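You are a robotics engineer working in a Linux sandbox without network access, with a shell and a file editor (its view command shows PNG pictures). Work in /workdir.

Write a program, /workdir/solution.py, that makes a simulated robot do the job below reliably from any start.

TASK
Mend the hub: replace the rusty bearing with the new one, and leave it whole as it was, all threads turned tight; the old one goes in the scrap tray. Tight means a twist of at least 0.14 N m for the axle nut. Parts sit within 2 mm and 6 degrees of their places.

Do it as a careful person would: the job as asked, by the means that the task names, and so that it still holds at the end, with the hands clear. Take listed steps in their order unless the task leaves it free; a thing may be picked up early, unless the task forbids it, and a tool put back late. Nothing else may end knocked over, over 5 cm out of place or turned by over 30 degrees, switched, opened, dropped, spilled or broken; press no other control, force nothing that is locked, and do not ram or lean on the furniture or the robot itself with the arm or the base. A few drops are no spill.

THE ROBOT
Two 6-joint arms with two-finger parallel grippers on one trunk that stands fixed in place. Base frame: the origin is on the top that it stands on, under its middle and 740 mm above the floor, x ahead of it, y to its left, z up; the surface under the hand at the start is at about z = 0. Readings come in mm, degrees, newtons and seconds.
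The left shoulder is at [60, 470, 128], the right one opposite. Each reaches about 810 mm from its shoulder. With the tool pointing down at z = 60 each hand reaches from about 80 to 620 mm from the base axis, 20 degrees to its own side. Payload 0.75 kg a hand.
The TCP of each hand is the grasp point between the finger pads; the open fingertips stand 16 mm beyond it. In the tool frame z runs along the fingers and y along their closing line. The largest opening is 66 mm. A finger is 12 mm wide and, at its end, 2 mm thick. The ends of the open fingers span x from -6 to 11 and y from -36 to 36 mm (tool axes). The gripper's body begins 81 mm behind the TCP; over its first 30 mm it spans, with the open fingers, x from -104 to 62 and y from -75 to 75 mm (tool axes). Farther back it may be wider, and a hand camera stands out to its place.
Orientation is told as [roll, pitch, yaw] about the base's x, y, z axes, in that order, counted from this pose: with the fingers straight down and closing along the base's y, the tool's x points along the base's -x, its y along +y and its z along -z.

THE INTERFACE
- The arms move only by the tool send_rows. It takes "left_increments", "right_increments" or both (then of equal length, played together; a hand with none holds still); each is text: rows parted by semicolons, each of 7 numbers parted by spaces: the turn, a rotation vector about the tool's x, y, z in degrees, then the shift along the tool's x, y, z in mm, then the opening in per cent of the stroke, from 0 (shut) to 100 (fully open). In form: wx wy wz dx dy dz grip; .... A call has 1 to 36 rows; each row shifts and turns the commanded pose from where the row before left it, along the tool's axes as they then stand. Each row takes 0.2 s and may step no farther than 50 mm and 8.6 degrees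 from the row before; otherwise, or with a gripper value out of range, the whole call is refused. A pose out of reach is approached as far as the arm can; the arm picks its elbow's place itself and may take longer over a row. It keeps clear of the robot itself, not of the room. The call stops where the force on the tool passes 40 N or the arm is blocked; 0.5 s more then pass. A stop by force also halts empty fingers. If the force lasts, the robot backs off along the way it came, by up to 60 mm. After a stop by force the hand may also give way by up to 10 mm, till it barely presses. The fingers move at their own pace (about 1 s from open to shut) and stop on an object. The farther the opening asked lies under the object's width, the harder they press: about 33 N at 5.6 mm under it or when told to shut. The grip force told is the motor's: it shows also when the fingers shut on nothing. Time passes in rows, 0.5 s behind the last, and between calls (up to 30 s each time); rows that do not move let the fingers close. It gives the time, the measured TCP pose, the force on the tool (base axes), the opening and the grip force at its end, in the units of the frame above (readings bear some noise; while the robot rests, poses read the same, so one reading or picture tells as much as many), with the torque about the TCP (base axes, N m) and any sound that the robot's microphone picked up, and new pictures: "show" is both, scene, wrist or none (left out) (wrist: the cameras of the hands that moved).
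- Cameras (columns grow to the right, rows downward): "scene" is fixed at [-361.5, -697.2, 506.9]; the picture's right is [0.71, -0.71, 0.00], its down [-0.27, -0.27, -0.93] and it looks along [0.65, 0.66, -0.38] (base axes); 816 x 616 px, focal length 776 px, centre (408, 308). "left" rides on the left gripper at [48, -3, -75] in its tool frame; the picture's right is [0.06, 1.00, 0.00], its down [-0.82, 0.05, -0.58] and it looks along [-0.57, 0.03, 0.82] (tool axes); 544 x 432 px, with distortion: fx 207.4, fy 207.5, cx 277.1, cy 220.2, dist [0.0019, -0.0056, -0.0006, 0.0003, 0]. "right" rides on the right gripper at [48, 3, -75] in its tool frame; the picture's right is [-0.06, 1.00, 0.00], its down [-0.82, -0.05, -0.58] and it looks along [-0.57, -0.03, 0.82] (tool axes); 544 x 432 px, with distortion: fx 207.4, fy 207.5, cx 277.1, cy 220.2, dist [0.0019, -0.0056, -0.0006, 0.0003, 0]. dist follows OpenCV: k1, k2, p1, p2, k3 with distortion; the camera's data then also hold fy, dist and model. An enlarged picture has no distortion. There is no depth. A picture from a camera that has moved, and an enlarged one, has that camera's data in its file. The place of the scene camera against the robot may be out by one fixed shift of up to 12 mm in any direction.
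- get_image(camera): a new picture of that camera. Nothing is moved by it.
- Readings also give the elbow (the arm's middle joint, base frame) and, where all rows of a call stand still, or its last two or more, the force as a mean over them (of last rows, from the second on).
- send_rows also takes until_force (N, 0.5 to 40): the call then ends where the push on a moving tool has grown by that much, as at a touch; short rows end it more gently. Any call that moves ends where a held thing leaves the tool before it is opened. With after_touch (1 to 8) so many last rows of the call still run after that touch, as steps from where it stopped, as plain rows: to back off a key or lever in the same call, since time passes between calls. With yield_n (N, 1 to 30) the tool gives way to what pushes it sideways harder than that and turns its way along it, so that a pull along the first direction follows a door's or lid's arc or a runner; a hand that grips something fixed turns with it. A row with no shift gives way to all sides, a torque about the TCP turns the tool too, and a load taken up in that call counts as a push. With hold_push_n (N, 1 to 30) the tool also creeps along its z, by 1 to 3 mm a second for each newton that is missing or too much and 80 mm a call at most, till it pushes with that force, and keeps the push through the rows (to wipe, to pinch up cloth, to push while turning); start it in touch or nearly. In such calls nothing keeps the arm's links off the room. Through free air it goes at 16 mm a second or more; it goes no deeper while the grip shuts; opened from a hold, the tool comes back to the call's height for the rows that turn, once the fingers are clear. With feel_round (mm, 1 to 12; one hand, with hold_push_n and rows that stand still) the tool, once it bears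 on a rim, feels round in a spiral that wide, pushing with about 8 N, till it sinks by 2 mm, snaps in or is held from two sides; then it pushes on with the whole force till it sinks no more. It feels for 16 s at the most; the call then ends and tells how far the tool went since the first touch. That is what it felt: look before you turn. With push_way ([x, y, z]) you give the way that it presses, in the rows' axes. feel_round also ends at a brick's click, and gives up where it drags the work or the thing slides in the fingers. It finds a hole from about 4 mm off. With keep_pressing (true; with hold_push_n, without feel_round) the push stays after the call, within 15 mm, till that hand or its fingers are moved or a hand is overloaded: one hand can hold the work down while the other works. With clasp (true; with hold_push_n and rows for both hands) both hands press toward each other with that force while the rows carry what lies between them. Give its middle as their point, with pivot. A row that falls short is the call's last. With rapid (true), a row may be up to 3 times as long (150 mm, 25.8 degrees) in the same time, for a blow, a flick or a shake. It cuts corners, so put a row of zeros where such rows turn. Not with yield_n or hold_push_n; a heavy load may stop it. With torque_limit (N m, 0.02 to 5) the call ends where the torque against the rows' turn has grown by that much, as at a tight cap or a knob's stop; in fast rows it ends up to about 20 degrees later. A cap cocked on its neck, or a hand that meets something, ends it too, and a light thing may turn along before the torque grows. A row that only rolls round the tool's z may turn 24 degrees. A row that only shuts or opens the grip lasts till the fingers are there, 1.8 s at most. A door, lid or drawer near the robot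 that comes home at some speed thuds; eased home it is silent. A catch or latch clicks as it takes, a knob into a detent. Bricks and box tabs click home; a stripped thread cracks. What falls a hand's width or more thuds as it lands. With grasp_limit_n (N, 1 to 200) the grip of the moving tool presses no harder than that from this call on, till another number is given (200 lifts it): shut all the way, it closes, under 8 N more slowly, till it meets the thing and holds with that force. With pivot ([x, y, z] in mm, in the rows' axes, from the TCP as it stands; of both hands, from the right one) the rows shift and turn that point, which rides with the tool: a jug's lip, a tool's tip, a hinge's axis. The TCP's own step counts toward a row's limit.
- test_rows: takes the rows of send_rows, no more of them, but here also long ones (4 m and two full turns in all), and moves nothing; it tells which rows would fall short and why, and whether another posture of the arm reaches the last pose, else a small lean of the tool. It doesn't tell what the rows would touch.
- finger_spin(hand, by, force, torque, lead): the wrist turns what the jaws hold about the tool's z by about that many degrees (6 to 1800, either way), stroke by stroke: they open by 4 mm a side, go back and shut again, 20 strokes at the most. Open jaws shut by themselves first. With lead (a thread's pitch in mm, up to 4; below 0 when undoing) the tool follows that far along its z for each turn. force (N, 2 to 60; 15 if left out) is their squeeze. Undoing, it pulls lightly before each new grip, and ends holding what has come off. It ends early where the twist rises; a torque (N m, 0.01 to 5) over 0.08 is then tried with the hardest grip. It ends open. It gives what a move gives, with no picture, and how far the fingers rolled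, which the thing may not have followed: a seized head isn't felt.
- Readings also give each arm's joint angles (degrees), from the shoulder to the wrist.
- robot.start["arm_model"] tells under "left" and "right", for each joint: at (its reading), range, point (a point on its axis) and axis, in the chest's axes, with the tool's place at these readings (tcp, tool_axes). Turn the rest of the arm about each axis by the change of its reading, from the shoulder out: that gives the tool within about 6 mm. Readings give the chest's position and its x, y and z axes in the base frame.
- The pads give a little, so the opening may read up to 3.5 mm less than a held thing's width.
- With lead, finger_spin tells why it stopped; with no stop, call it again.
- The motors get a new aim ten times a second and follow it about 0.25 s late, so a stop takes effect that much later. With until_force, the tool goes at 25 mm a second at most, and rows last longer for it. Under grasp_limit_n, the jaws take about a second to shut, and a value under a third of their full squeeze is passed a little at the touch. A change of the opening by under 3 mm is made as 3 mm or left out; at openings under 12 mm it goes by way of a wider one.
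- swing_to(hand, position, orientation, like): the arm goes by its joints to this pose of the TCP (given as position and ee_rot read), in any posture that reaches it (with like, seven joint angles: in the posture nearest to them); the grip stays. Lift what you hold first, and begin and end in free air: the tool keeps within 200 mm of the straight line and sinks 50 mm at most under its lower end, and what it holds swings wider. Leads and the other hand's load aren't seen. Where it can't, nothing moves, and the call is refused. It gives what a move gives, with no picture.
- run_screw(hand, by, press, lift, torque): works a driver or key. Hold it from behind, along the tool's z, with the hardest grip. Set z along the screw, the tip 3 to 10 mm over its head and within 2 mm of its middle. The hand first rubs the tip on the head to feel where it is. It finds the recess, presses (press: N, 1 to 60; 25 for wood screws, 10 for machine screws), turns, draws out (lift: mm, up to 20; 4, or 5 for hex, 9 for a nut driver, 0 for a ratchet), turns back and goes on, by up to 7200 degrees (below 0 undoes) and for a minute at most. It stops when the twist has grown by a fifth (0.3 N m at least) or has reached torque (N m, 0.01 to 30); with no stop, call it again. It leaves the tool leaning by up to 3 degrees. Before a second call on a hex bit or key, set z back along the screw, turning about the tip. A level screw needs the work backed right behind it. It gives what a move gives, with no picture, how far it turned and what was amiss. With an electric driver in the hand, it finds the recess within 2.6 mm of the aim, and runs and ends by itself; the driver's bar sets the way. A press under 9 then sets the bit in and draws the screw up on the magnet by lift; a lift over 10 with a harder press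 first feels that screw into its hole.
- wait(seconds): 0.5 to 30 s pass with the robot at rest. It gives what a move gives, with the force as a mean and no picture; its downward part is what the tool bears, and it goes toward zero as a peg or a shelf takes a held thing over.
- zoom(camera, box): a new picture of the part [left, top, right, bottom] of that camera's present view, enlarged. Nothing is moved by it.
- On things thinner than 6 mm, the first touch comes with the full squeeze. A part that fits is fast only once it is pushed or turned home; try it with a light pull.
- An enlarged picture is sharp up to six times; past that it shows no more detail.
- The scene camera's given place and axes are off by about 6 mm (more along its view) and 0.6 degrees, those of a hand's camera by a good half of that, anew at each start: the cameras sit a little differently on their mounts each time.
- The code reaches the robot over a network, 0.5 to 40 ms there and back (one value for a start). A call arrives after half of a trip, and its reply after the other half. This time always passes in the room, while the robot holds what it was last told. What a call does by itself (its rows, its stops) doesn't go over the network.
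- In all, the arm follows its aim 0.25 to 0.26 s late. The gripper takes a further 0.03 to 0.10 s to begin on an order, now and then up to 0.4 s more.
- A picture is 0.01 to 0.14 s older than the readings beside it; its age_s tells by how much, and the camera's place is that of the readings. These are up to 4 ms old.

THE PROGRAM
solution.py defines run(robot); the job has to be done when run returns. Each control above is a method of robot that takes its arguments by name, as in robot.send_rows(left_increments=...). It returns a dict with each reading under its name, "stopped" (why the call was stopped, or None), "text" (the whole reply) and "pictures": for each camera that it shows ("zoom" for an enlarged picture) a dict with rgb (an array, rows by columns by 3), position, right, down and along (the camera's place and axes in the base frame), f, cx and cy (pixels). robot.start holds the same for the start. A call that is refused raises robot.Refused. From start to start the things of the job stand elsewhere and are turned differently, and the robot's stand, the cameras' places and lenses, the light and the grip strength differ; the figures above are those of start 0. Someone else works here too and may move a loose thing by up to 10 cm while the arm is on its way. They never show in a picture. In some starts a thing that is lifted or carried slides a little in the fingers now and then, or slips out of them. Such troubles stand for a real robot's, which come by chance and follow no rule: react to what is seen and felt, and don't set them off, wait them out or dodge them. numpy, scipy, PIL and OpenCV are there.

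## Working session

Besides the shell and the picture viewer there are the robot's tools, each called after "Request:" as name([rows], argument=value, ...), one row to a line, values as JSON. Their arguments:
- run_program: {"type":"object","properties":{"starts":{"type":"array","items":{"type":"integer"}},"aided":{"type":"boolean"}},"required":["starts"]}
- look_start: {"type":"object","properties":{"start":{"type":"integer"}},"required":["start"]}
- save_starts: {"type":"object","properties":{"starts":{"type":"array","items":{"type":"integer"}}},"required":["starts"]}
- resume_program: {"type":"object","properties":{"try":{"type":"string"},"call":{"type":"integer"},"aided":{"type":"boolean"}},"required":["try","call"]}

Start 0 reads:
time_s: 0.0
left_position: [288.0, 22.6, 260.2]
left_ee_rot: [1.1, 0.6, -0.4]
left_contact_force: [-0.2, -0.4, -0.5]
left_ft_torque: [0.0, -0.01, 0.02]
left_finger_gap: 66.0
left_grasp_force: 0.0
left_joint angles: [63.0, 43.6, 0.0, 15.1, 0.0, 122.5, 62.6]
left_elbow: [174.0, 246.9, 304.3]
right_position: [354.9, -413.2, 314.2]
right_ee_rot: [-0.1, 1.0, -0.1]
right_contact_force: [-0.1, 0.3, -0.2]
right_ft_torque: [-0.04, 0.04, 0.0]
right_finger_gap: 66.0
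right_grasp_force: 0.1
right_joint angles: [10.8, -8.4, 0.0, 82.9, 0.1, 106.6, 10.9]
right_elbow: [75.1, -467.0, 434.0]
chest position: [0.1, 0.0, 128.1]
chest axes: [[1.0, -0.0002, 0.0], [0.0002, 1.0, 0.0], [0.0, 0.0, 1.0]]
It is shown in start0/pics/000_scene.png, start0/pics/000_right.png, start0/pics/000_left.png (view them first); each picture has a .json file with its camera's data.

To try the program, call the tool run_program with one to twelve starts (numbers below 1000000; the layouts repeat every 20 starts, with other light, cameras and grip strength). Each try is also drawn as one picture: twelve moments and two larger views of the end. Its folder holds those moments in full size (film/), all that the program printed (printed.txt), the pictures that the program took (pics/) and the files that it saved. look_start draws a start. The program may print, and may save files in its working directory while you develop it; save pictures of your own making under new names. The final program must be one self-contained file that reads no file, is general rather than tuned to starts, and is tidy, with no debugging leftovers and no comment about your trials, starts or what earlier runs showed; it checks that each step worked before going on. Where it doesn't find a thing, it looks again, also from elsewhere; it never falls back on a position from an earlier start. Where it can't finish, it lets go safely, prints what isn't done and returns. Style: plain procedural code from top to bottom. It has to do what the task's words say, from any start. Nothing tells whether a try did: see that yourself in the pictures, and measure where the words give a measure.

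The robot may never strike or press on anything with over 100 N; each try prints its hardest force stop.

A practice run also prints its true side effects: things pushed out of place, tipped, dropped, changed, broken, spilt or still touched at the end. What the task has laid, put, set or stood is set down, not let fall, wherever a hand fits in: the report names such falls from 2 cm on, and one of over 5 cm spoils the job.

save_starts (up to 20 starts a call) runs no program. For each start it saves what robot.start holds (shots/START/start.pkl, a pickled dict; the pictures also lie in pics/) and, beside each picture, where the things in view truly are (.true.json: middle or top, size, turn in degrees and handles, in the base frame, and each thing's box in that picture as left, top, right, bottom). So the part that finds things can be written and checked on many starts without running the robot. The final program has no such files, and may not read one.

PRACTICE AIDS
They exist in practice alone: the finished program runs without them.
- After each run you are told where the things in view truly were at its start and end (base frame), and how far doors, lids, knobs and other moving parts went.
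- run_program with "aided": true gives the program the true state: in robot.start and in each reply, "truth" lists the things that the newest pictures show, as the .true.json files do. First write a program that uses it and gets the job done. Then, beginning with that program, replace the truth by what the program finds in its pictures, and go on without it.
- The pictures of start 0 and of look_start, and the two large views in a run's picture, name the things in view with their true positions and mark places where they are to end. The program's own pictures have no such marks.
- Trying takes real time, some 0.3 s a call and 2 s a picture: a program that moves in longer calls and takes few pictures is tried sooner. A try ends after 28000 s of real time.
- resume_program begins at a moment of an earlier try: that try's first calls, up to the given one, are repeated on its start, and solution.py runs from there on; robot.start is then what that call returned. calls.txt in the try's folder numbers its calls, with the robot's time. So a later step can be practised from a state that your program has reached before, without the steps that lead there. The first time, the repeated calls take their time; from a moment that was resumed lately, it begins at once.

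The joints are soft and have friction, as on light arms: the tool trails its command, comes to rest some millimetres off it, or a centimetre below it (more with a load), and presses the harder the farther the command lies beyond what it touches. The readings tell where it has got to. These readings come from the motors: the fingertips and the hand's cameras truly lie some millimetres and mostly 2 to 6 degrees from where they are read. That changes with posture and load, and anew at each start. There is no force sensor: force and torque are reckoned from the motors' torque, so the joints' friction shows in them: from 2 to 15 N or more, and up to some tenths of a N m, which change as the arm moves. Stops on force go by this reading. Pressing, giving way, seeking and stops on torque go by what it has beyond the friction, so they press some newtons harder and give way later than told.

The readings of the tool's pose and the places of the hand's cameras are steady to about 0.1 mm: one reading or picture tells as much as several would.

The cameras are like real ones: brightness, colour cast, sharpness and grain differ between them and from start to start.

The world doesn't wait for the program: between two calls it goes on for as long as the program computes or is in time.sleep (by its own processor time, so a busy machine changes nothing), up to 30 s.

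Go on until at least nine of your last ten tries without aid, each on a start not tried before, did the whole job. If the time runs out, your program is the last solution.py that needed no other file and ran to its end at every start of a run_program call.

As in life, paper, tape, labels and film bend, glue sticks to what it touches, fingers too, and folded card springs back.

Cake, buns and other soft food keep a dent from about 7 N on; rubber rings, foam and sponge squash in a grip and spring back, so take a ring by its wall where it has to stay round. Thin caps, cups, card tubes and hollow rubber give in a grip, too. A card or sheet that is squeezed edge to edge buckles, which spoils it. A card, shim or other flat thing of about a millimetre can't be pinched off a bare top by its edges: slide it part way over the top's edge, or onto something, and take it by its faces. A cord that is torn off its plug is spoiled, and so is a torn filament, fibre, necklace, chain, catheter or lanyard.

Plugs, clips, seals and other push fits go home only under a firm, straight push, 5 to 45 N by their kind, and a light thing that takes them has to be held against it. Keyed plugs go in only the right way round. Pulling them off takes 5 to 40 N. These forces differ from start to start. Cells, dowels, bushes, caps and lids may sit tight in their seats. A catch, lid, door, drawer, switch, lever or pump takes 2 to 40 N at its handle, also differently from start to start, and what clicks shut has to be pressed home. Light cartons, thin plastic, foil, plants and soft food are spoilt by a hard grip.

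```bash
cd /workdir; ls -laR . | head -50; cat start0/pics/*.json; nproc; free -g; python3 -c "import sys, numpy, scipy, cv2, PIL; print(sys.version, numpy.__version__, scipy.__version__, cv2.__version__, PIL.__version__)"
```

```text
.:
total 16
drwxr-xr-x  4 agent agent 4096 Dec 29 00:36 .
drwxr-xr-x 22 root  root  4096 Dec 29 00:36 ..
drwxr-xr-x  2 agent agent 4096 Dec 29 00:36 pics
drwxr-xr-x  3 agent agent 4096 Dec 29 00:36 start0

./pics:
total 8
drwxr-xr-x 2 agent agent 4096 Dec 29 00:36 .
drwxr-xr-x 4 agent agent 4096 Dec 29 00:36 ..

./start0:
total 12
drwxr-xr-x 3 agent agent 4096 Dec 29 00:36 .
drwxr-xr-x 4 agent agent 4096 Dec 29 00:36 ..
drwxr-xr-x 2 agent agent 4096 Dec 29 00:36 pics

./start0/pics:
total 1348
drwxr-xr-x 2 agent agent   4096 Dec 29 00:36 .
drwxr-xr-x 3 agent agent   4096 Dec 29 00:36 ..
-rw-r--r-- 1 agent agent    273 Jan  1  1970 000_left.json
-rw-r--r-- 1 agent agent 297858 Jan  1  1970 000_left.png
-rw-r--r-- 1 agent agent    276 Jan  1  1970 000_right.json
-rw-r--r-- 1 agent agent 298433 Jan  1  1970 000_right.png
-rw-r--r-- 1 agent agent    196 Jan  1  1970 000_scene.json
-rw-r--r-- 1 agent agent 760548 Jan  1  1970 000_scene.png
{"position": [240.9, 18.9, 335.2], "right": [-0.0533, 0.9984, 0.0206], "down": [0.8233, 0.0323, 0.5667], "along": [0.5651, 0.0471, -0.8237], "f": 207.4, "cx": 277.1, "cy": 220.2, "fy": 207.5, "dist": [0.0019, -0.0056, -0.0006, 0.0003, 0], "model": "radial", "age_s": 0.112}{"position": [308.8, -409.5, 389.9], "right": [0.0607, 0.9982, -0.002], "down": [0.8272, -0.0493, 0.5597], "along": [0.5585, -0.0356, -0.8288], "f": 207.4, "cx": 277.1, "cy": 220.2, "fy": 207.5, "dist": [0.0019, -0.0056, -0.0006, 0.0003, 0], "model": "radial", "age_s": 0.122}{"position": [-361.5, -697.2, 506.9], "right": [0.7081, -0.7061, 0.0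], "down": [-0.2653, -0.266, -0.9267], "along": [0.6544, 0.6562, -0.3757], "f": 775.5, "cx": 408.0, "cy": 308.0, "age_s": 0.112}2
               total        used        free      shared  buff/cache   available
Mem:               3           0           3           0           0           3
Swap:              0           0           0
3.13.15 (main, Aug  5 2026, 12:25:43) [GCC 15.3.0] 2.3.5 1.16.1 4.12.0 12.3.0
```

View /workdir/start0/pics/000_scene.png

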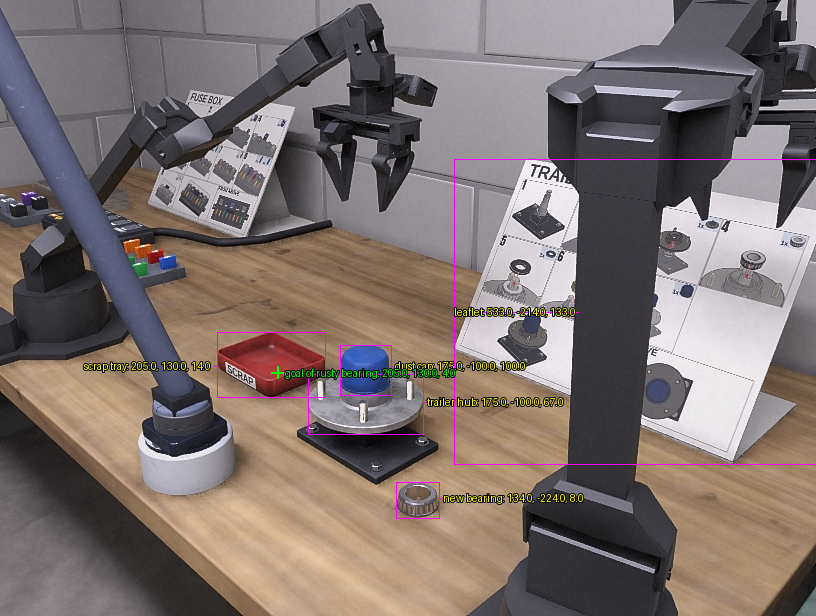

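View /workdir/start0/pics/000_right.png

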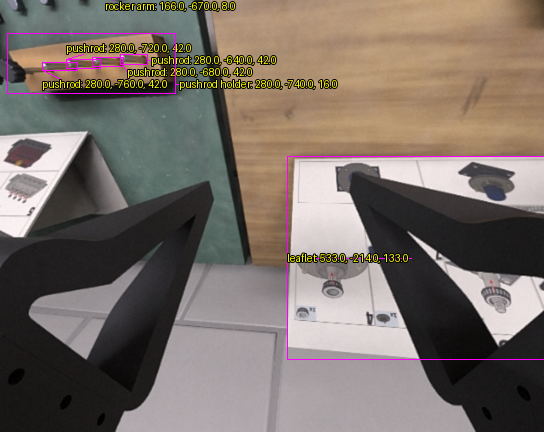

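View /workdir/start0/pics/000_left.png

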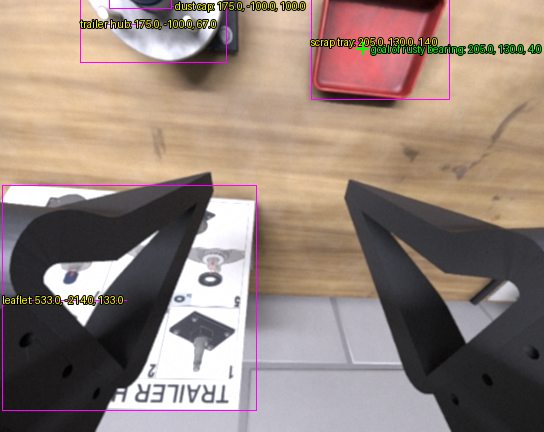

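Request:
save_starts(starts=[0,1,2,3,4,5,6,7,8,9,10,11,12,13,14,15,16,17,18,19])

```text
shots/0: start.pkl, pics/000_scene.true.json, pics/000_right.true.json, pics/000_left.true.json
shots/1: start.pkl, pics/000_scene.true.json, pics/000_right.true.json, pics/000_left.true.json
shots/2: start.pkl, pics/000_scene.true.json, pics/000_right.true.json, pics/000_left.true.json
shots/3: start.pkl, pics/000_scene.true.json, pics/000_right.true.json, pics/000_left.true.json
shots/4: start.pkl, pics/000_scene.true.json, pics/000_right.true.json, pics/000_left.true.json
shots/5: start.pkl, pics/000_scene.true.json, pics/000_right.true.json, pics/000_left.true.json
shots/6: start.pkl, pics/000_scene.true.json, pics/000_right.true.json, pics/000_left.true.json
shots/7: start.pkl, pics/000_scene.true.json, pics/000_right.true.json, pics/000_left.true.json
shots/8: start.pkl, pics/000_scene.true.json, pics/000_right.true.json, pics/000_left.true.json
shots/9: start.pkl, pics/000_scene.true.json, pics/000_right.true.json, pics/000_left.true.json
shots/10: start.pkl, pics/000_scene.true.json, pics/000_right.true.json, pics/000_left.true.json
shots/11: start.pkl, pics/000_scene.true.json, pics/000_right.true.json, pics/000_left.true.json
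shots/12: start.pkl, pics/000_scene.true.json, pics/000_right.true.json, pics/000_left.true.json
shots/13: start.pkl, pics/000_scene.true.json, pics/000_right.true.json, pics/000_left.true.json
shots/14: start.pkl, pics/000_scene.true.json, pics/000_right.true.json, pics/000_left.true.json
shots/15: start.pkl, pics/000_scene.true.json, pics/000_right.true.json, pics/000_left.true.json
shots/16: start.pkl, pics/000_scene.true.json, pics/000_right.true.json, pics/000_left.true.json
shots/17: start.pkl, pics/000_scene.true.json, pics/000_right.true.json, pics/000_left.true.json
shots/18: start.pkl, pics/000_scene.true.json, pics/000_right.true.json, pics/000_left.true.json
shots/19: start.pkl, pics/000_scene.true.json, pics/000_right.true.json, pics/000_left.true.json
```

```bash
cd /workdir; ls shots/0 shots/0/pics; cat shots/0/pics/*.true.json; python3 -c "
import pickle
s=pickle.load(open('shots/0/start.pkl','rb'))
for k,v in s.items():
    if k=='pictures':
        for c,p in v.items(): print(c,{a:(b if a!='rgb' else b.shape) for a,b in p.items()})
    else: print(repr(k),repr(v))
"
```

```text
shots/0:
pics
start.pkl

shots/0/pics:
000_left.json
000_left.png
000_left.true.json
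000_right.json
000_right.png
000_right.true.json
000_scene.json
000_scene.png
000_scene.true.json
{"time_s": 0.0, "things": [{"name": "new bearing", "centre": [134.0, -224.0, 8.0], "size": [45.0, 45.0, 15.0], "yaw": 44.0, "tilt": 0, "foot_top_z": [0.0, 15.0]}, {"name": "trailer hub", "centre": [175.0, -100.0, 67.0], "size": [132.0, 132.0, 40.0], "yaw": -90.0, "tilt": 0, "foot_top_z": [47.0, 87.0], "box": [80, -15, 226, 62]}, {"name": "dust cap", "centre": [175.0, -100.0, 100.0], "size": [56.0, 56.0, 38.0], "yaw": -90.0, "tilt": 0, "foot_top_z": [81.0, 119.0], "box": [109, -14, 171, 8]}, {"name": "scrap tray", "top": [205.0, 130.0, 4.0], "size": [124.0, 94.0], "yaw": -90.0}, {"name": "scrap tray", "centre": [205.0, 130.0, 14.0], "size": [130.0, 100.0, 28.0], "yaw": -90.0, "tilt": 0, "foot_top_z": [0.0, 28.0], "box": [311, -15, 449, 99]}, {"name": "leaflet", "centre": [533.0, -214.0, 133.0], "size": [420.0, 193.0, 265.0], "yaw": -90.0, "tilt": 0, "foot_top_z": [0.0, 265.0], "box": [2, 185, 256, 410]}, {"name": "pushrod", "centre": [280.0, -640.0, 42.0], "size": [8.0, 8.0, 72.0], "yaw": -90.0, "tilt": 0, "foot_top_z": [6.0, 78.0]}, {"name": "pushrod", "centre": [280.0, -680.0, 42.0], "size": [8.0, 8.0, 72.0], "yaw": -90.0, "tilt": 0, "foot_top_z": [6.0, 78.0]}, {"name": "pushrod", "centre": [280.0, -720.0, 42.0], "size": [8.0, 8.0, 72.0], "yaw": -90.0, "tilt": 0, "foot_top_z": [6.0, 78.0]}, {"name": "rocker arm", "centre": [166.0, -670.0, 8.0], "size": [24.0, 76.0, 15.0], "yaw": -90.0, "tilt": 0, "foot_top_z": [0.0, 15.0]}, {"name": "pushrod", "centre": [280.0, -760.0, 42.0], "size": [8.0, 8.0, 72.0], "yaw": -90.0, "tilt": 0, "foot_top_z": [6.0, 78.0]}, {"name": "pushrod holder", "centre": [280.0, -740.0, 16.0], "size": [244.0, 56.0, 32.0], "yaw": -90.0, "tilt": 0, "foot_top_z":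 [0.0, 32.0]}]}{"time_s": 0.0, "things": [{"name": "new bearing", "centre": [134.0, -224.0, 8.0], "size": [45.0, 45.0, 15.0], "yaw": 44.0, "tilt": 0, "foot_top_z": [0.0, 15.0]}, {"name": "trailer hub", "centre": [175.0, -100.0, 67.0], "size": [132.0, 132.0, 40.0], "yaw": -90.0, "tilt": 0, "foot_top_z": [47.0, 87.0]}, {"name": "dust cap", "centre": [175.0, -100.0, 100.0], "size": [56.0, 56.0, 38.0], "yaw": -90.0, "tilt": 0, "foot_top_z": [81.0, 119.0]}, {"name": "scrap tray", "top": [205.0, 130.0, 4.0], "size": [124.0, 94.0], "yaw": -90.0}, {"name": "scrap tray", "centre": [205.0, 130.0, 14.0], "size": [130.0, 100.0, 28.0], "yaw": -90.0, "tilt": 0, "foot_top_z": [0.0, 28.0]}, {"name": "leaflet", "centre": [533.0, -214.0, 133.0], "size": [420.0, 193.0, 265.0], "yaw": -90.0, "tilt": 0, "foot_top_z": [0.0, 265.0], "box": [287, 156, 566, 359]}, {"name": "pushrod", "centre": [280.0, -640.0, 42.0], "size": [8.0, 8.0, 72.0], "yaw": -90.0, "tilt": 0, "foot_top_z": [6.0, 78.0], "box": [120, 54, 147, 64]}, {"name": "pushrod", "centre": [280.0, -680.0, 42.0], "size": [8.0, 8.0, 72.0], "yaw": -90.0, "tilt": 0, "foot_top_z": [6.0, 78.0], "box": [92, 57, 123, 66]}, {"name": "pushrod", "centre": [280.0, -720.0, 42.0], "size": [8.0, 8.0, 72.0], "yaw": -90.0, "tilt": 0, "foot_top_z": [6.0, 78.0], "box": [66, 59, 100, 68]}, {"name": "rocker arm", "centre": [166.0, -670.0, 8.0], "size": [24.0, 76.0, 15.0], "yaw": -90.0, "tilt": 0, "foot_top_z": [0.0, 15.0], "box": [105, -13, 121, -5]}, {"name": "pushrod", "centre": [280.0, -760.0, 42.0], "size": [8.0, 8.0, 72.0], "yaw": -90.0, "tilt": 0, "foot_top_z": [6.0, 78.0], "box": [42, 62, 77, 70]}, {"name": "pushrod holder", "centre": [280.0, -740.0, 16.0], "size": [244.0, 56.0, 32.0], "yaw": -90.0, "tilt": 0, "foot_top_z": [0.0, 32.0], "box": [7, 33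, 175, 93]}]}{"time_s": 0.0, "things": [{"name": "new bearing", "centre": [134.0, -224.0, 8.0], "size": [45.0, 45.0, 15.0], "yaw": 44.0, "tilt": 0, "foot_top_z": [0.0, 15.0], "box": [396, 482, 439, 518]}, {"name": "trailer hub", "centre": [175.0, -100.0, 67.0], "size": [132.0, 132.0, 40.0], "yaw": -90.0, "tilt": 0, "foot_top_z": [47.0, 87.0], "box": [308, 374, 423, 434]}, {"name": "dust cap", "centre": [175.0, -100.0, 100.0], "size": [56.0, 56.0, 38.0], "yaw": -90.0, "tilt": 0, "foot_top_z": [81.0, 119.0], "box": [340, 345, 391, 395]}, {"name": "scrap tray", "top": [205.0, 130.0, 4.0], "size": [124.0, 94.0], "yaw": -90.0}, {"name": "scrap tray", "centre": [205.0, 130.0, 14.0], "size": [130.0, 100.0, 28.0], "yaw": -90.0, "tilt": 0, "foot_top_z": [0.0, 28.0], "box": [217, 332, 325, 397]}, {"name": "leaflet", "centre": [533.0, -214.0, 133.0], "size": [420.0, 193.0, 265.0], "yaw": -90.0, "tilt": 0, "foot_top_z": [0.0, 265.0], "box": [454, 159, 816, 464]}, {"name": "pushrod", "centre": [280.0, -640.0, 42.0], "size": [8.0, 8.0, 72.0], "yaw": -90.0, "tilt": 0, "foot_top_z": [6.0, 78.0]}, {"name": "pushrod", "centre": [280.0, -680.0, 42.0], "size": [8.0, 8.0, 72.0], "yaw": -90.0, "tilt": 0, "foot_top_z": [6.0, 78.0]}, {"name": "pushrod", "centre": [280.0, -720.0, 42.0], "size": [8.0, 8.0, 72.0], "yaw": -90.0, "tilt": 0, "foot_top_z": [6.0, 78.0]}, {"name": "rocker arm", "centre": [166.0, -670.0, 8.0], "size": [24.0, 76.0, 15.0], "yaw": -90.0, "tilt": 0, "foot_top_z": [0.0, 15.0]}, {"name": "pushrod", "centre": [280.0, -760.0, 42.0], "size": [8.0, 8.0, 72.0], "yaw": -90.0, "tilt": 0, "foot_top_z": [6.0, 78.0]}, {"name": "pushrod holder", "centre": [280.0, -740.0, 16.0], "size": [244.0, 56.0, 32.0], "yaw": -90.0, "tilt": 0, "foot_top_z": [0.0, 32.0]}]}'stopped' None
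'text' 'time_s: 0.0\nleft_position: [288.0, 22.6, 260.2]\nleft_ee_rot: [1.1, 0.6, -0.4]\nleft_contact_force: [-0.2, -0.4, -0.5]\nleft_ft_torque: [0.0, -0.01, 0.02]\nleft_finger_gap: 66.0\nleft_grasp_force: 0.0\nleft_joint angles: [63.0, 43.6, 0.0, 15.1, 0.0, 122.5, 62.6]\nleft_elbow: [174.0, 246.9, 304.3]\nright_position: [354.9, -413.2, 314.2]\nright_ee_rot: [-0.1, 1.0, -0.1]\nright_contact_force: [-0.1, 0.3, -0.2]\nright_ft_torque: [-0.04, 0.04, 0.0]\nright_finger_gap: 66.0\nright_grasp_force: 0.1\nright_joint angles: [10.8, -8.4, 0.0, 82.9, 0.1, 106.6, 10.9]\nright_elbow: [75.1, -467.0, 434.0]\nchest position: [0.1, 0.0, 128.1]\nchest axes: [[1.0, -0.0002, 0.0], [0.0002, 1.0, 0.0], [0.0, 0.0, 1.0]]'
'time_s' 0.0
'left_position' [288.0, 22.6, 260.2]
'left_ee_rot' [1.1, 0.6, -0.4]
'left_contact_force' [-0.2, -0.4, -0.5]
'left_ft_torque' [0.0, -0.01, 0.02]
'left_finger_gap' 66.0
'left_grasp_force' 0.0
'left_joint angles' [63.0, 43.6, 0.0, 15.1, 0.0, 122.5, 62.6]
'left_elbow' [174.0, 246.9, 304.3]
'right_position' [354.9, -413.2, 314.2]
'right_ee_rot' [-0.1, 1.0, -0.1]
'right_contact_force' [-0.1, 0.3, -0.2]
'right_ft_torque' [-0.04, 0.04, 0.0]
'right_finger_gap' 66.0
'right_grasp_force' 0.1
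'right_joint angles' [10.8, -8.4, 0.0, 82.9, 0.1, 106.6, 10.9]
'right_elbow' [75.1, -467.0, 434.0]
'chest position' [0.1, 0.0, 128.1]
'chest axes' [[1.0, -0.0002, 0.0], [0.0002, 1.0, 0.0], [0.0, 0.0, 1.0]]
scene {'position': array([-361.5, -697.2,  506.9]), 'right': array([ 0.7081, -0.7061,  0.    ]), 'down': array([-0.2653, -0.266 , -0.9267]), 'along': array([ 0.6544,  0.6562, -0.3757]), 'f': 775.5, 'cx': 408.0, 'cy': 308.0, 'age_s': 0.112, 'rgb': (616, 816, 3)}
right {'position': array([ 308.8, -409.5,  389.9]), 'right': array([ 0.0607,  0.9982, -0.002 ]), 'down': array([ 0.8272, -0.0493,  0.5597]), 'along': array([ 0.5585, -0.0356, -0.8288]), 'f': 207.4, 'cx': 277.1, 'cy': 220.2, 'fy': 207.5, 'dist': array([ 0.0019, -0.0056, -0.0006,  0.0003,  0.    ]), 'model': 'radial', 'age_s': 0.122, 'rgb': (432, 544, 3)}
left {'position': array([240.9,  18.9, 335.2]), 'right': array([-0.0533,  0.9984,  0.0206]), 'down': array([0.8233, 0.0323, 0.5667]), 'along': array([ 0.5651,  0.0471, -0.8237]), 'f': 207.4, 'cx': 277.1, 'cy': 220.2, 'fy': 207.5, 'dist': array([ 0.0019, -0.0056, -0.0006,  0.0003,  0.    ]), 'model': 'radial', 'age_s': 0.112, 'rgb': (432, 544, 3)}
'arm_model' {'left': {'at': [62.99, 43.6, 0.01, 15.12, 0.04, 122.52, 62.6], 'range': [[-175.0, 175.0], [-104.0, 70.0], [0.0, 0.0], [2.0, 178.0], [-175.0, 175.0], [-105.0, 126.0], [-175.0, 175.0]], 'point': [[60.0, 470.0, -48.0], [60.0, 470.0, 0.0], [60.0, 470.0, 0.0], [173.5, 247.3, 176.2], [251.2, 95.0, 280.0], [290.0, 18.8, 332.0], [288.9, 20.8, 227.2]], 'axis': [[0.0, 0.0, -1.0], [0.8909, 0.4542, 0.0], [0.0, 0.0, 0.0], [0.8909, 0.4542, 0.0], [-0.3882, 0.7614, -0.5192], [0.8911, 0.4539, -0.0005], [0.0103, -0.0191, 0.9998]], 'slides': [False, False, False, False, False, False, False], 'tcp': [288.0, 22.6, 132.3], 'tool_axes':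 [[-0.9999, 0.0062, 0.0097], [0.0064, 0.9998, 0.0191], [-0.0095, 0.0191, -0.9998]]}, 'right': {'at': [10.84, -8.44, 0.0, 82.88, 0.1, 106.61, 10.86], 'range': [[-175.0, 175.0], [-104.0, 70.0], [0.0, 0.0], [2.0, 178.0], [-175.0, 175.0], [-105.0, 126.0], [-175.0, 175.0]], 'point': [[60.0, -470.0, -48.0], [60.0, -470.0, 0.0], [60.0, -470.0, 0.0], [74.6, -467.2, 305.5], [263.8, -431.0, 359.2], [358.5, -412.9, 386.0], [356.5, -413.0, 281.3]], 'axis': [[0.0, 0.0, 1.0], [-0.188, 0.9822, 0.0], [0.0, 0.0, 0.0], [-0.188, 0.9822, 0.0], [0.9462, 0.1811, 0.2683], [-0.1885, 0.9821, 0.0018], [-0.0182, -0.0017, -0.9998]], 'slides': [False, False, False, False, False, False, False], 'tcp': [354.9, -413.2, 186.3], 'tool_axes': [[-0.9998, 0.0007, 0.0174], [0.0006, 1.0, -0.0017], [-0.0174, -0.0017, -0.9998]]}}
```

```bash
cd /workdir; mkdir -p dev; python3 -c "
import pickle, numpy as np, cv2
for g in range(2):
  ims=[]
  for i in range(g*10,g*10+10):
    s=pickle.load(open(f'shots/{i}/start.pkl','rb'))
    im=s['pictures']['scene']['rgb'][:,:,::-1].copy()
    im=cv2.resize(im,(510,385),interpolation=cv2.INTER_AREA)
    cv2.putText(im,str(i),(10,30),0,1,(0,255,255),2)
    ims.append(im)
  ims+= [ims[0]*0]*2
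  cv2.imwrite(f'dev/m{g}.png',np.vstack([np.hstack(ims[r*4:r*4+4]) for r in range(3)]))
"
```

```text
(no output)
```

View /workdir/dev/m0.png

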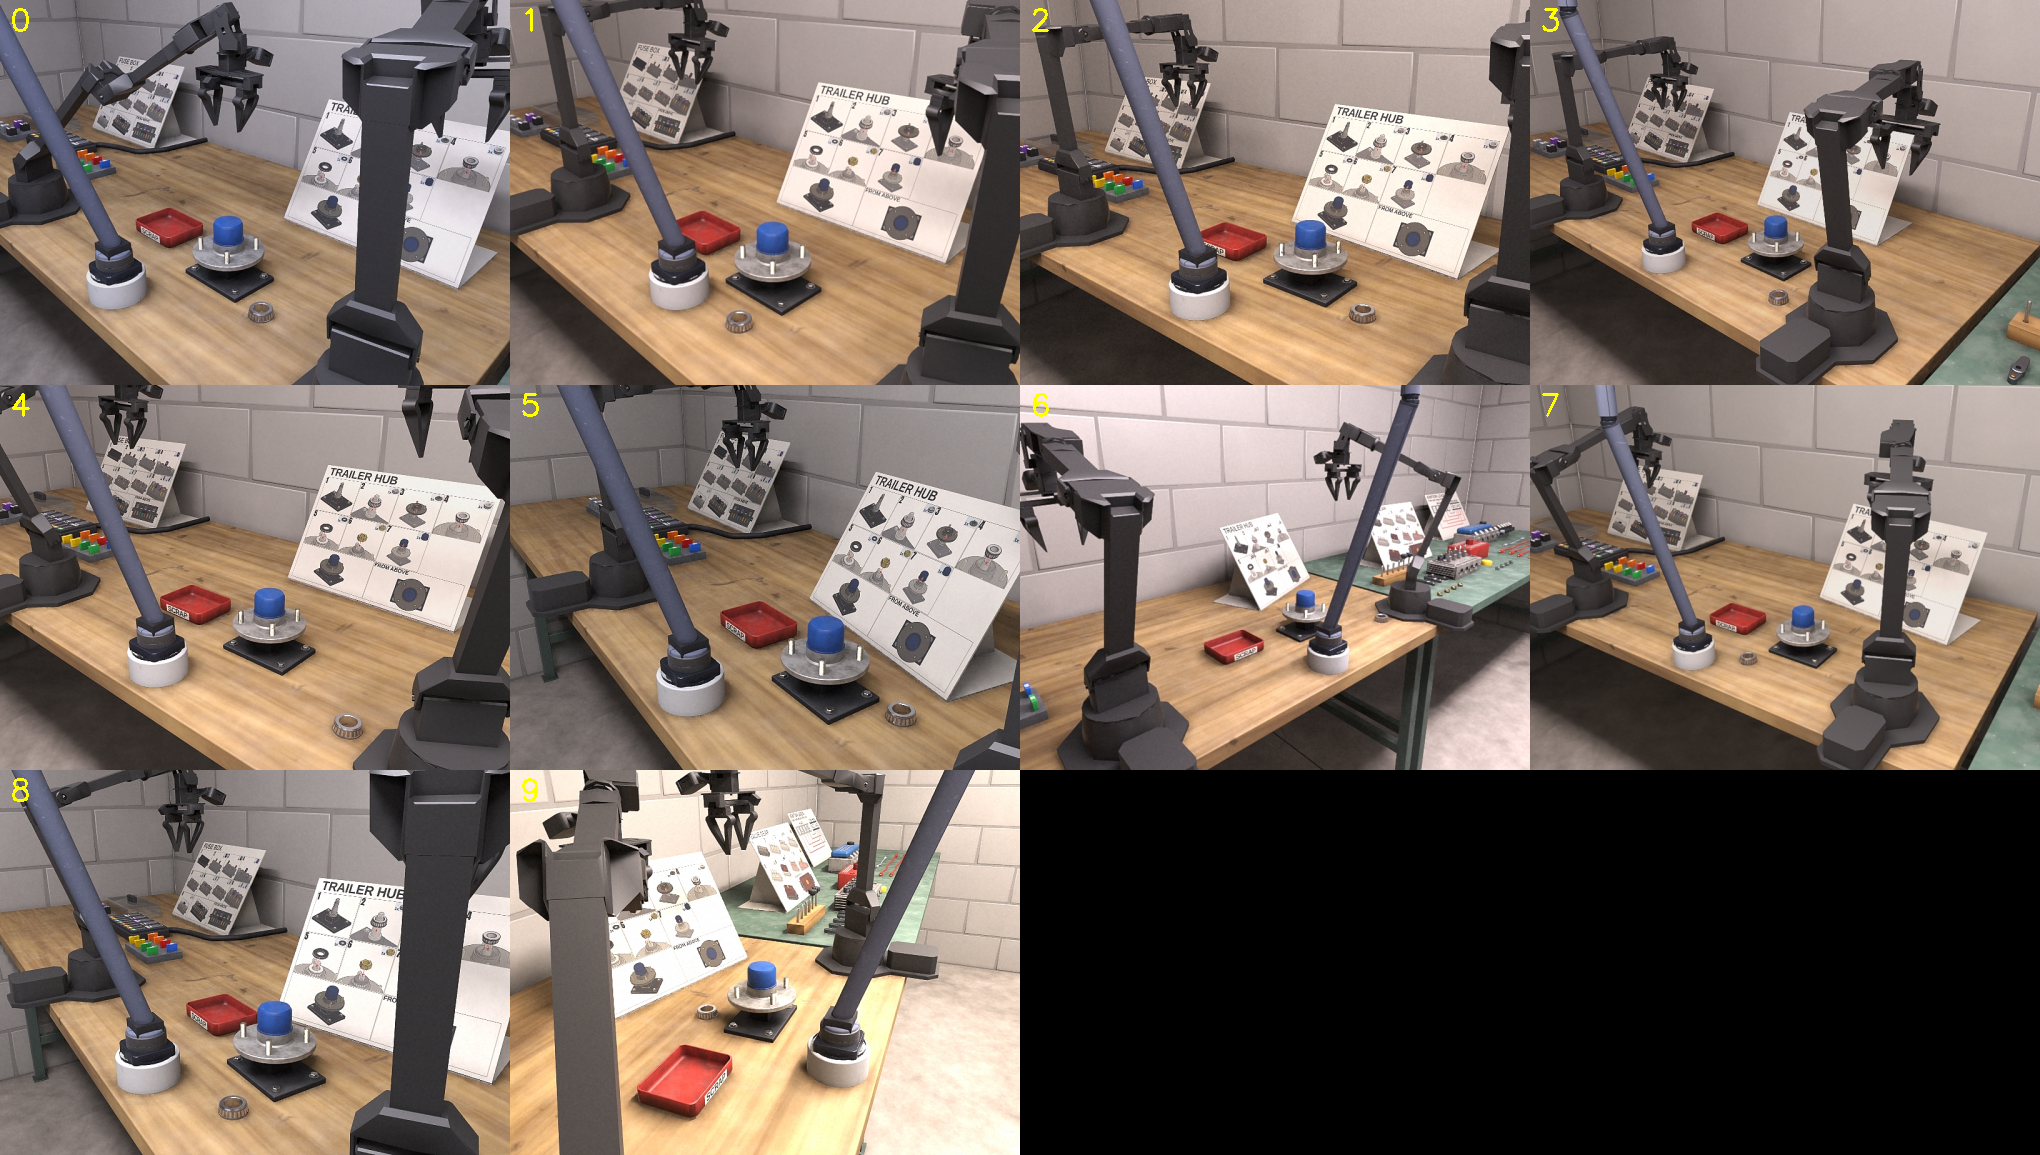

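View /workdir/dev/m1.png

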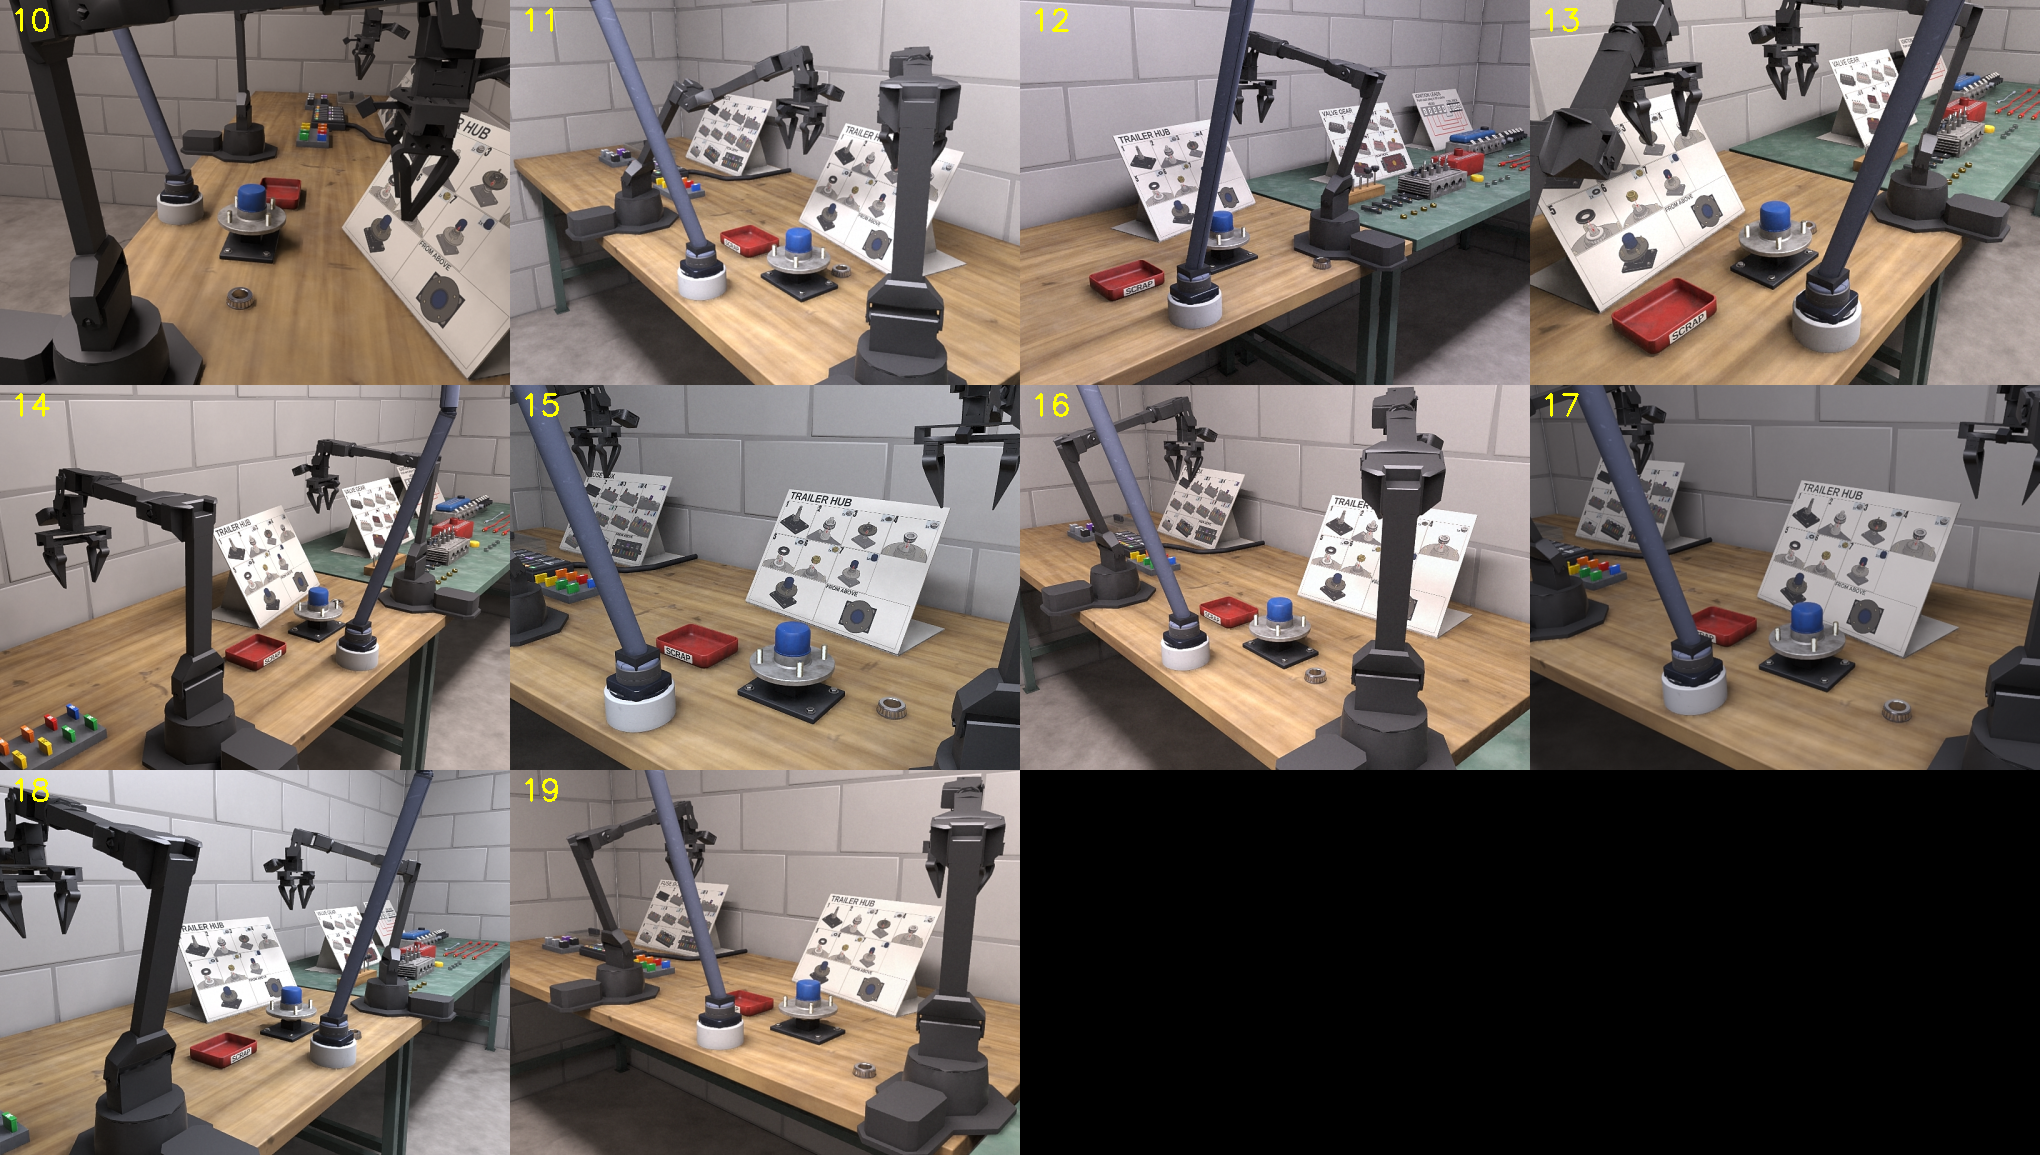

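```bash
cd /workdir; python3 -c "
import pickle, json, glob
for i in range(20):
    s=pickle.load(open(f'shots/{i}/start.pkl','rb'))
    t=json.load(open(f'shots/{i}/pics/000_scene.true.json'))['things']
    print(i, 'L',s['left_position'],'R',s['right_position'], 'cam',s['pictures']['scene']['position'], 'sh',s['arm_model']['left']['point'][1], s['chest position'])
    for x in t:
        if 'centre' in x and x['name'] in('new bearing','trailer hub','dust cap','scrap tray','leaflet'): print('    ',x['name'],x['centre'],x['size'],x['yaw'], 'box' in x)
    print('     others', sorted(set(x['name'] for x in t)-{'new bearing','trailer hub','dust cap','scrap tray','leaflet'}))
"
```

```text
0 L [288.0, 22.6, 260.2] R [354.9, -413.2, 314.2] cam [-361.5 -697.2  506.9] sh [60.0, 470.0, 0.0] [0.1, 0.0, 128.1]
     new bearing [134.0, -224.0, 8.0] [45.0, 45.0, 15.0] 44.0 True
     trailer hub [175.0, -100.0, 67.0] [132.0, 132.0, 40.0] -90.0 True
     dust cap [175.0, -100.0, 100.0] [56.0, 56.0, 38.0] -90.0 True
     scrap tray [205.0, 130.0, 14.0] [130.0, 100.0, 28.0] -90.0 True
     leaflet [533.0, -214.0, 133.0] [420.0, 193.0, 265.0] -90.0 True
     others ['pushrod', 'pushrod holder', 'rocker arm']
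1 L [396.0, 468.6, 257.8] R [295.3, -336.2, 263.7] cam [-428.9 -661.4  522.3] sh [60.0, 470.0, 0.0] [-0.0, -0.1, 127.9]
     new bearing [13.0, -137.0, 8.0] [45.0, 45.0, 15.0] -58.0 True
     trailer hub [125.0, -100.0, 67.0] [132.0, 132.0, 40.0] -90.0 True
     dust cap [125.0, -100.0, 100.0] [56.0, 56.0, 38.0] -90.0 True
     leaflet [490.0, -62.0, 133.0] [420.0, 193.0, 265.0] -87.0 True
     others ['fuse holder', 'pushrod']
2 L [395.5, 470.1, 255.7] R [333.0, -425.1, 263.3] cam [-519.6 -606.6  465. ] sh [60.0, 470.0, 0.0] [0.1, -0.0, 128.3]
     new bearing [140.0, -231.0, 8.0] [45.0, 45.0, 15.0] -54.0 True
     trailer hub [175.0, -100.0, 67.0] [132.0, 132.0, 40.0] -90.0 True
     dust cap [175.0, -100.0, 100.0] [56.0, 56.0, 38.0] -90.0 True
     leaflet [473.0, -102.0, 133.0] [420.0, 193.0, 265.0] -96.0 True
     others ['fuse holder', 'pushrod', 'pushrod holder', 'rocker arm']
3 L [395.5, 470.9, 256.7] R [320.0, -421.1, 263.6] cam [-659.2 -959.   614.9] sh [60.0, 470.0, 0.0] [-0.0, -0.1, 128.1]
     new bearing [62.0, -310.0, 8.0] [45.0, 45.0, 15.0] 178.0 True
     trailer hub [175.0, -200.0, 67.0] [132.0, 132.0, 40.0] -90.0 True
     dust cap [175.0, -200.0, 100.0] [56.0, 56.0, 38.0] -90.0 True
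     leaflet [510.0, -119.0, 133.0] [420.0, 193.0, 265.0] -89.0 True
     leaflet [624.0, 780.0, 133.0] [420.0, 193.0, 265.0] -90.0 True
     others ['fuse holder', 'pushrod']
4 L [300.5, 468.8, 324.0] R [231.8, -348.9, 381.7] cam [-447.  -599.2  475.1] sh [60.0, 470.0, 0.0] [-0.1, 0.0, 128.1]
     new bearing [79.0, -324.0, 8.0] [45.0, 45.0, 15.0] 51.0 True
     trailer hub [175.0, -100.0, 67.0] [132.0, 132.0, 40.0] -90.0 True
     dust cap [175.0, -100.0, 100.0] [56.0, 56.0, 38.0] -90.0 True
     others ['fuse holder', 'pushrod']
5 L [395.2, 470.5, 255.5] R [392.7, -309.3, 262.3] cam [-289.5 -640.6  473.5] sh [60.0, 470.0, 0.0] [-0.1, -0.2, 128.0]
     new bearing [221.0, -214.0, 8.0] [45.0, 45.0, 15.0] -7.0 True
     trailer hub [175.0, -100.0, 67.0] [132.0, 132.0, 40.0] -90.0 True
     dust cap [175.0, -100.0, 100.0] [56.0, 56.0, 38.0] -90.0 True
     leaflet [434.0, -36.0, 133.0] [420.0, 193.0, 265.0] -100.0 True
     others ['fuse holder', 'pushrod']
6 L [300.2, 471.0, 323.5] R [266.4, -356.1, 367.0] cam [-566.6  657.5  492.3] sh [60.0, 470.0, 0.0] [0.0, 0.0, 128.1]
     new bearing [69.0, -329.0, 8.0] [45.0, 45.0, 15.0] 136.0 True
     trailer hub [175.0, -100.0, 67.0] [132.0, 132.0, 40.0] -90.0 True
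     dust cap [175.0, -100.0, 100.0] [56.0, 56.0, 38.0] -90.0 True
     leaflet [540.0, -258.0, 133.0] [420.0, 193.0, 265.0] -69.0 True
     others ['fuse holder', 'pushrod']
7 L [300.1, 468.7, 324.5] R [316.6, -354.5, 331.3] cam [-782.4 -812.3  680.8] sh [60.0, 470.0, 0.0] [-0.3, 0.0, 128.1]
     new bearing [67.0, -114.0, 8.0] [45.0, 45.0, 15.0] -28.0 True
     trailer hub [175.0, -200.0, 67.0] [132.0, 132.0, 40.0] -90.0 True
     dust cap [175.0, -200.0, 100.0] [56.0, 56.0, 38.0] -90.0 True
     leaflet [527.0, -296.0, 133.0] [420.0, 193.0, 265.0] -100.0 True
     others ['fuse holder']
8 L [300.2, 470.1, 315.6] R [298.5, -293.3, 321.2] cam [-248.6 -718.9  434.6] sh [60.0, 470.0, 0.0] [-0.1, -0.1, 127.9]
     new bearing [65.0, -155.0, 8.0] [45.0, 45.0, 15.0] 58.0 True
     trailer hub [175.0, -100.0, 67.0] [132.0, 132.0, 40.0] -90.0 True
     dust cap [175.0, -100.0, 100.0] [56.0, 56.0, 38.0] -90.0 True
     leaflet [459.0, -88.0, 133.0] [420.0, 193.0, 265.0] -73.0 True
     others ['fuse holder', 'pushrod']
9 L [344.6, 77.9, 260.3] R [281.9, -214.8, 319.9] cam [-132.8  611.4  453.9] sh [60.0, 470.0, 0.0] [0.1, -0.0, 128.0]
     new bearing [287.0, -80.0, 8.0] [45.0, 45.0, 15.0] -169.0 True
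     trailer hub [175.0, -100.0, 67.0] [132.0, 132.0, 40.0] -90.0 True
     dust cap [175.0, -100.0, 100.0] [56.0, 56.0, 38.0] -90.0 True
     scrap tray [205.0, 130.0, 14.0] [130.0, 100.0, 28.0] -90.0 True
     leaflet [483.0, -208.0, 133.0] [420.0, 193.0, 265.0] -106.0 True
     others []
10 L [395.4, 469.4, 256.2] R [385.9, -436.8, 263.2] cam [ 300.1 -873.3  452.3] sh [60.0, 470.0, 0.0] [-0.1, -0.0, 128.0]
     new bearing [186.0, -289.0, 8.0] [45.0, 45.0, 15.0] -83.0 True
     trailer hub [175.0, -100.0, 67.0] [132.0, 132.0, 40.0] -90.0 True
     dust cap [175.0, -100.0, 100.0] [56.0, 56.0, 38.0] -90.0 True
     leaflet [515.0, -175.0, 133.0] [420.0, 193.0, 265.0] -70.0 True
     others ['fuse holder', 'pushrod', 'pushrod holder']
11 L [286.2, 37.1, 260.4] R [338.2, -245.0, 262.7] cam [-463.6 -880.9  518.4] sh [60.0, 470.0, 0.0] [0.2, -0.0, 128.0]
     new bearing [278.0, -122.0, 8.0] [45.0, 45.0, 15.0] -124.0 True
     trailer hub [175.0, -100.0, 67.0] [132.0, 132.0, 40.0] -90.0 True
     dust cap [175.0, -100.0, 100.0] [56.0, 56.0, 38.0] -90.0 True
     leaflet [470.0, -38.0, 133.0] [420.0, 193.0, 265.0] -99.0 True
     scrap tray [205.0, 130.0, 14.0] [130.0, 100.0, 28.0] -90.0 True
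     others []
12 L [396.6, 469.2, 301.7] R [305.7, -407.5, 309.5] cam [-761.3  515.5  505.3] sh [60.0, 470.0, 0.0] [-0.1, -0.1, 127.9]
     new bearing [-8.0, -349.0, 8.0] [45.0, 45.0, 15.0] -22.0 True
     trailer hub [175.0, -200.0, 67.0] [132.0, 132.0, 40.0] -90.0 True
     dust cap [175.0, -200.0, 100.0] [56.0, 56.0, 38.0] -90.0 True
     leaflet [517.0, -338.0, 133.0] [420.0, 193.0, 265.0] -78.0 True
     leaflet [624.0, 780.0, 133.0] [420.0, 193.0, 265.0] -90.0 False
     others ['fuse holder', 'pushrod']
13 L [287.8, 21.3, 262.2] R [327.1, -354.8, 263.3] cam [-304.9  495.6  462.8] sh [60.0, 470.0, 0.0] [-0.0, -0.0, 128.1]
     new bearing [204.0, -242.0, 8.0] [45.0, 45.0, 15.0] 25.0 True
     trailer hub [175.0, -100.0, 67.0] [132.0, 132.0, 40.0] -90.0 True
     dust cap [175.0, -100.0, 100.0] [56.0, 56.0, 38.0] -90.0 True
     leaflet [428.0, -9.0, 133.0] [420.0, 193.0, 265.0] -81.0 True
     scrap tray [205.0, 130.0, 14.0] [130.0, 100.0, 28.0] -90.0 True
     others ['pushrod', 'rocker arm']
14 L [395.6, 468.0, 255.6] R [390.5, -457.9, 262.9] cam [-531.8 1037.9  602.6] sh [60.0, 470.0, 0.0] [-0.2, 0.0, 127.8]
     new bearing [227.0, -293.0, 8.0] [45.0, 45.0, 15.0] 6.0 True
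     trailer hub [175.0, -100.0, 67.0] [132.0, 132.0, 40.0] -90.0 True
     dust cap [175.0, -100.0, 100.0] [56.0, 56.0, 38.0] -90.0 True
     leaflet [428.0, -196.0, 133.0] [420.0, 193.0, 265.0] -81.0 True
     others ['fuse holder', 'pushrod', 'pushrod holder']
15 L [300.2, 469.9, 312.1] R [307.9, -345.7, 316.9] cam [-420.3 -515.3  409.8] sh [60.0, 470.0, 0.0] [0.0, 0.0, 128.0]
     new bearing [225.0, -296.0, 8.0] [45.0, 45.0, 15.0] -104.0 True
     trailer hub [175.0, -150.0, 67.0] [132.0, 132.0, 40.0] -90.0 True
     dust cap [175.0, -150.0, 100.0] [56.0, 56.0, 38.0] -90.0 True
     leaflet [543.0, -41.0, 133.0] [420.0, 193.0, 265.0] -99.0 True
     others ['fuse holder', 'pushrod']
16 L [300.2, 469.8, 314.4] R [287.1, -305.1, 320.3] cam [-511.6 -887.2  523.9] sh [60.0, 470.0, 0.0] [0.2, -0.2, 128.0]
     new bearing [148.0, -237.0, 8.0] [45.0, 45.0, 15.0] -134.0 True
     trailer hub [175.0, -100.0, 67.0] [132.0, 132.0, 40.0] -90.0 True
     dust cap [175.0, -100.0, 100.0] [56.0, 56.0, 38.0] -90.0 True
     leaflet [557.0, -70.0, 133.0] [420.0, 193.0, 265.0] -84.0 True
     others ['fuse holder', 'pushrod']
17 L [299.9, 469.8, 304.8] R [333.0, -355.2, 310.4] cam [-508.7 -525.5  452.4] sh [60.0, 470.0, 0.0] [-0.2, -0.1, 128.1]
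     new bearing [131.0, -286.0, 8.0] [45.0, 45.0, 15.0] 129.0 True
     trailer hub [175.0, -100.0, 67.0] [132.0, 132.0, 40.0] -90.0 True
     dust cap [175.0, -100.0, 100.0] [56.0, 56.0, 38.0] -90.0 True
     leaflet [440.0, -48.0, 133.0] [420.0, 193.0, 265.0] -104.0 True
     others ['fuse holder', 'pushrod']
18 L [300.3, 469.6, 315.6] R [289.7, -302.5, 320.8] cam [-427.6  845.3  383.3] sh [60.0, 470.0, 0.0] [0.1, 0.0, 128.0]
     new bearing [27.0, -159.0, 8.0] [45.0, 45.0, 15.0] 94.0 True
     trailer hub [175.0, -100.0, 67.0] [132.0, 132.0, 40.0] -90.0 True
     dust cap [175.0, -100.0, 100.0] [56.0, 56.0, 38.0] -90.0 True
     leaflet [466.0, -230.0, 133.0] [420.0, 193.0, 265.0] -96.0 True
     others ['fuse holder', 'pushrod']
19 L [300.0, 470.0, 318.6] R [316.6, -359.8, 322.9] cam [-736.3 -785.   420.6] sh [60.0, 470.0, 0.0] [-0.0, 0.2, 127.9]
     new bearing [68.0, -315.0, 8.0] [45.0, 45.0, 15.0] -148.0 True
     trailer hub [175.0, -100.0, 67.0] [132.0, 132.0, 40.0] -90.0 True
     dust cap [175.0, -100.0, 100.0] [56.0, 56.0, 38.0] -90.0 True
     others ['fuse holder', 'pushrod']
```

```bash
cd /workdir; cat > solution.py <<'E'
import os, sys
def run(robot):
    print(os.getcwd(), os.listdir('.'), sys.version)
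    print([m for m in dir(robot) if not m.startswith('_')])
    for box in ([370,160,710,430],[400,180,540,290],[500,185,640,295],[580,190,710,300],[380,240,520,350],[470,250,610,360],[380,295,520,405],[490,310,630,420],[380,370,540,545],[570,485,650,545]):
        r=robot.zoom(camera='scene',box=box)
        p=r['pictures']['zoom']
        print({k:(v if k!='rgb' else v.shape) for k,v in p.items()})
    print(r['text'])
E
```

```text
(no output)
```

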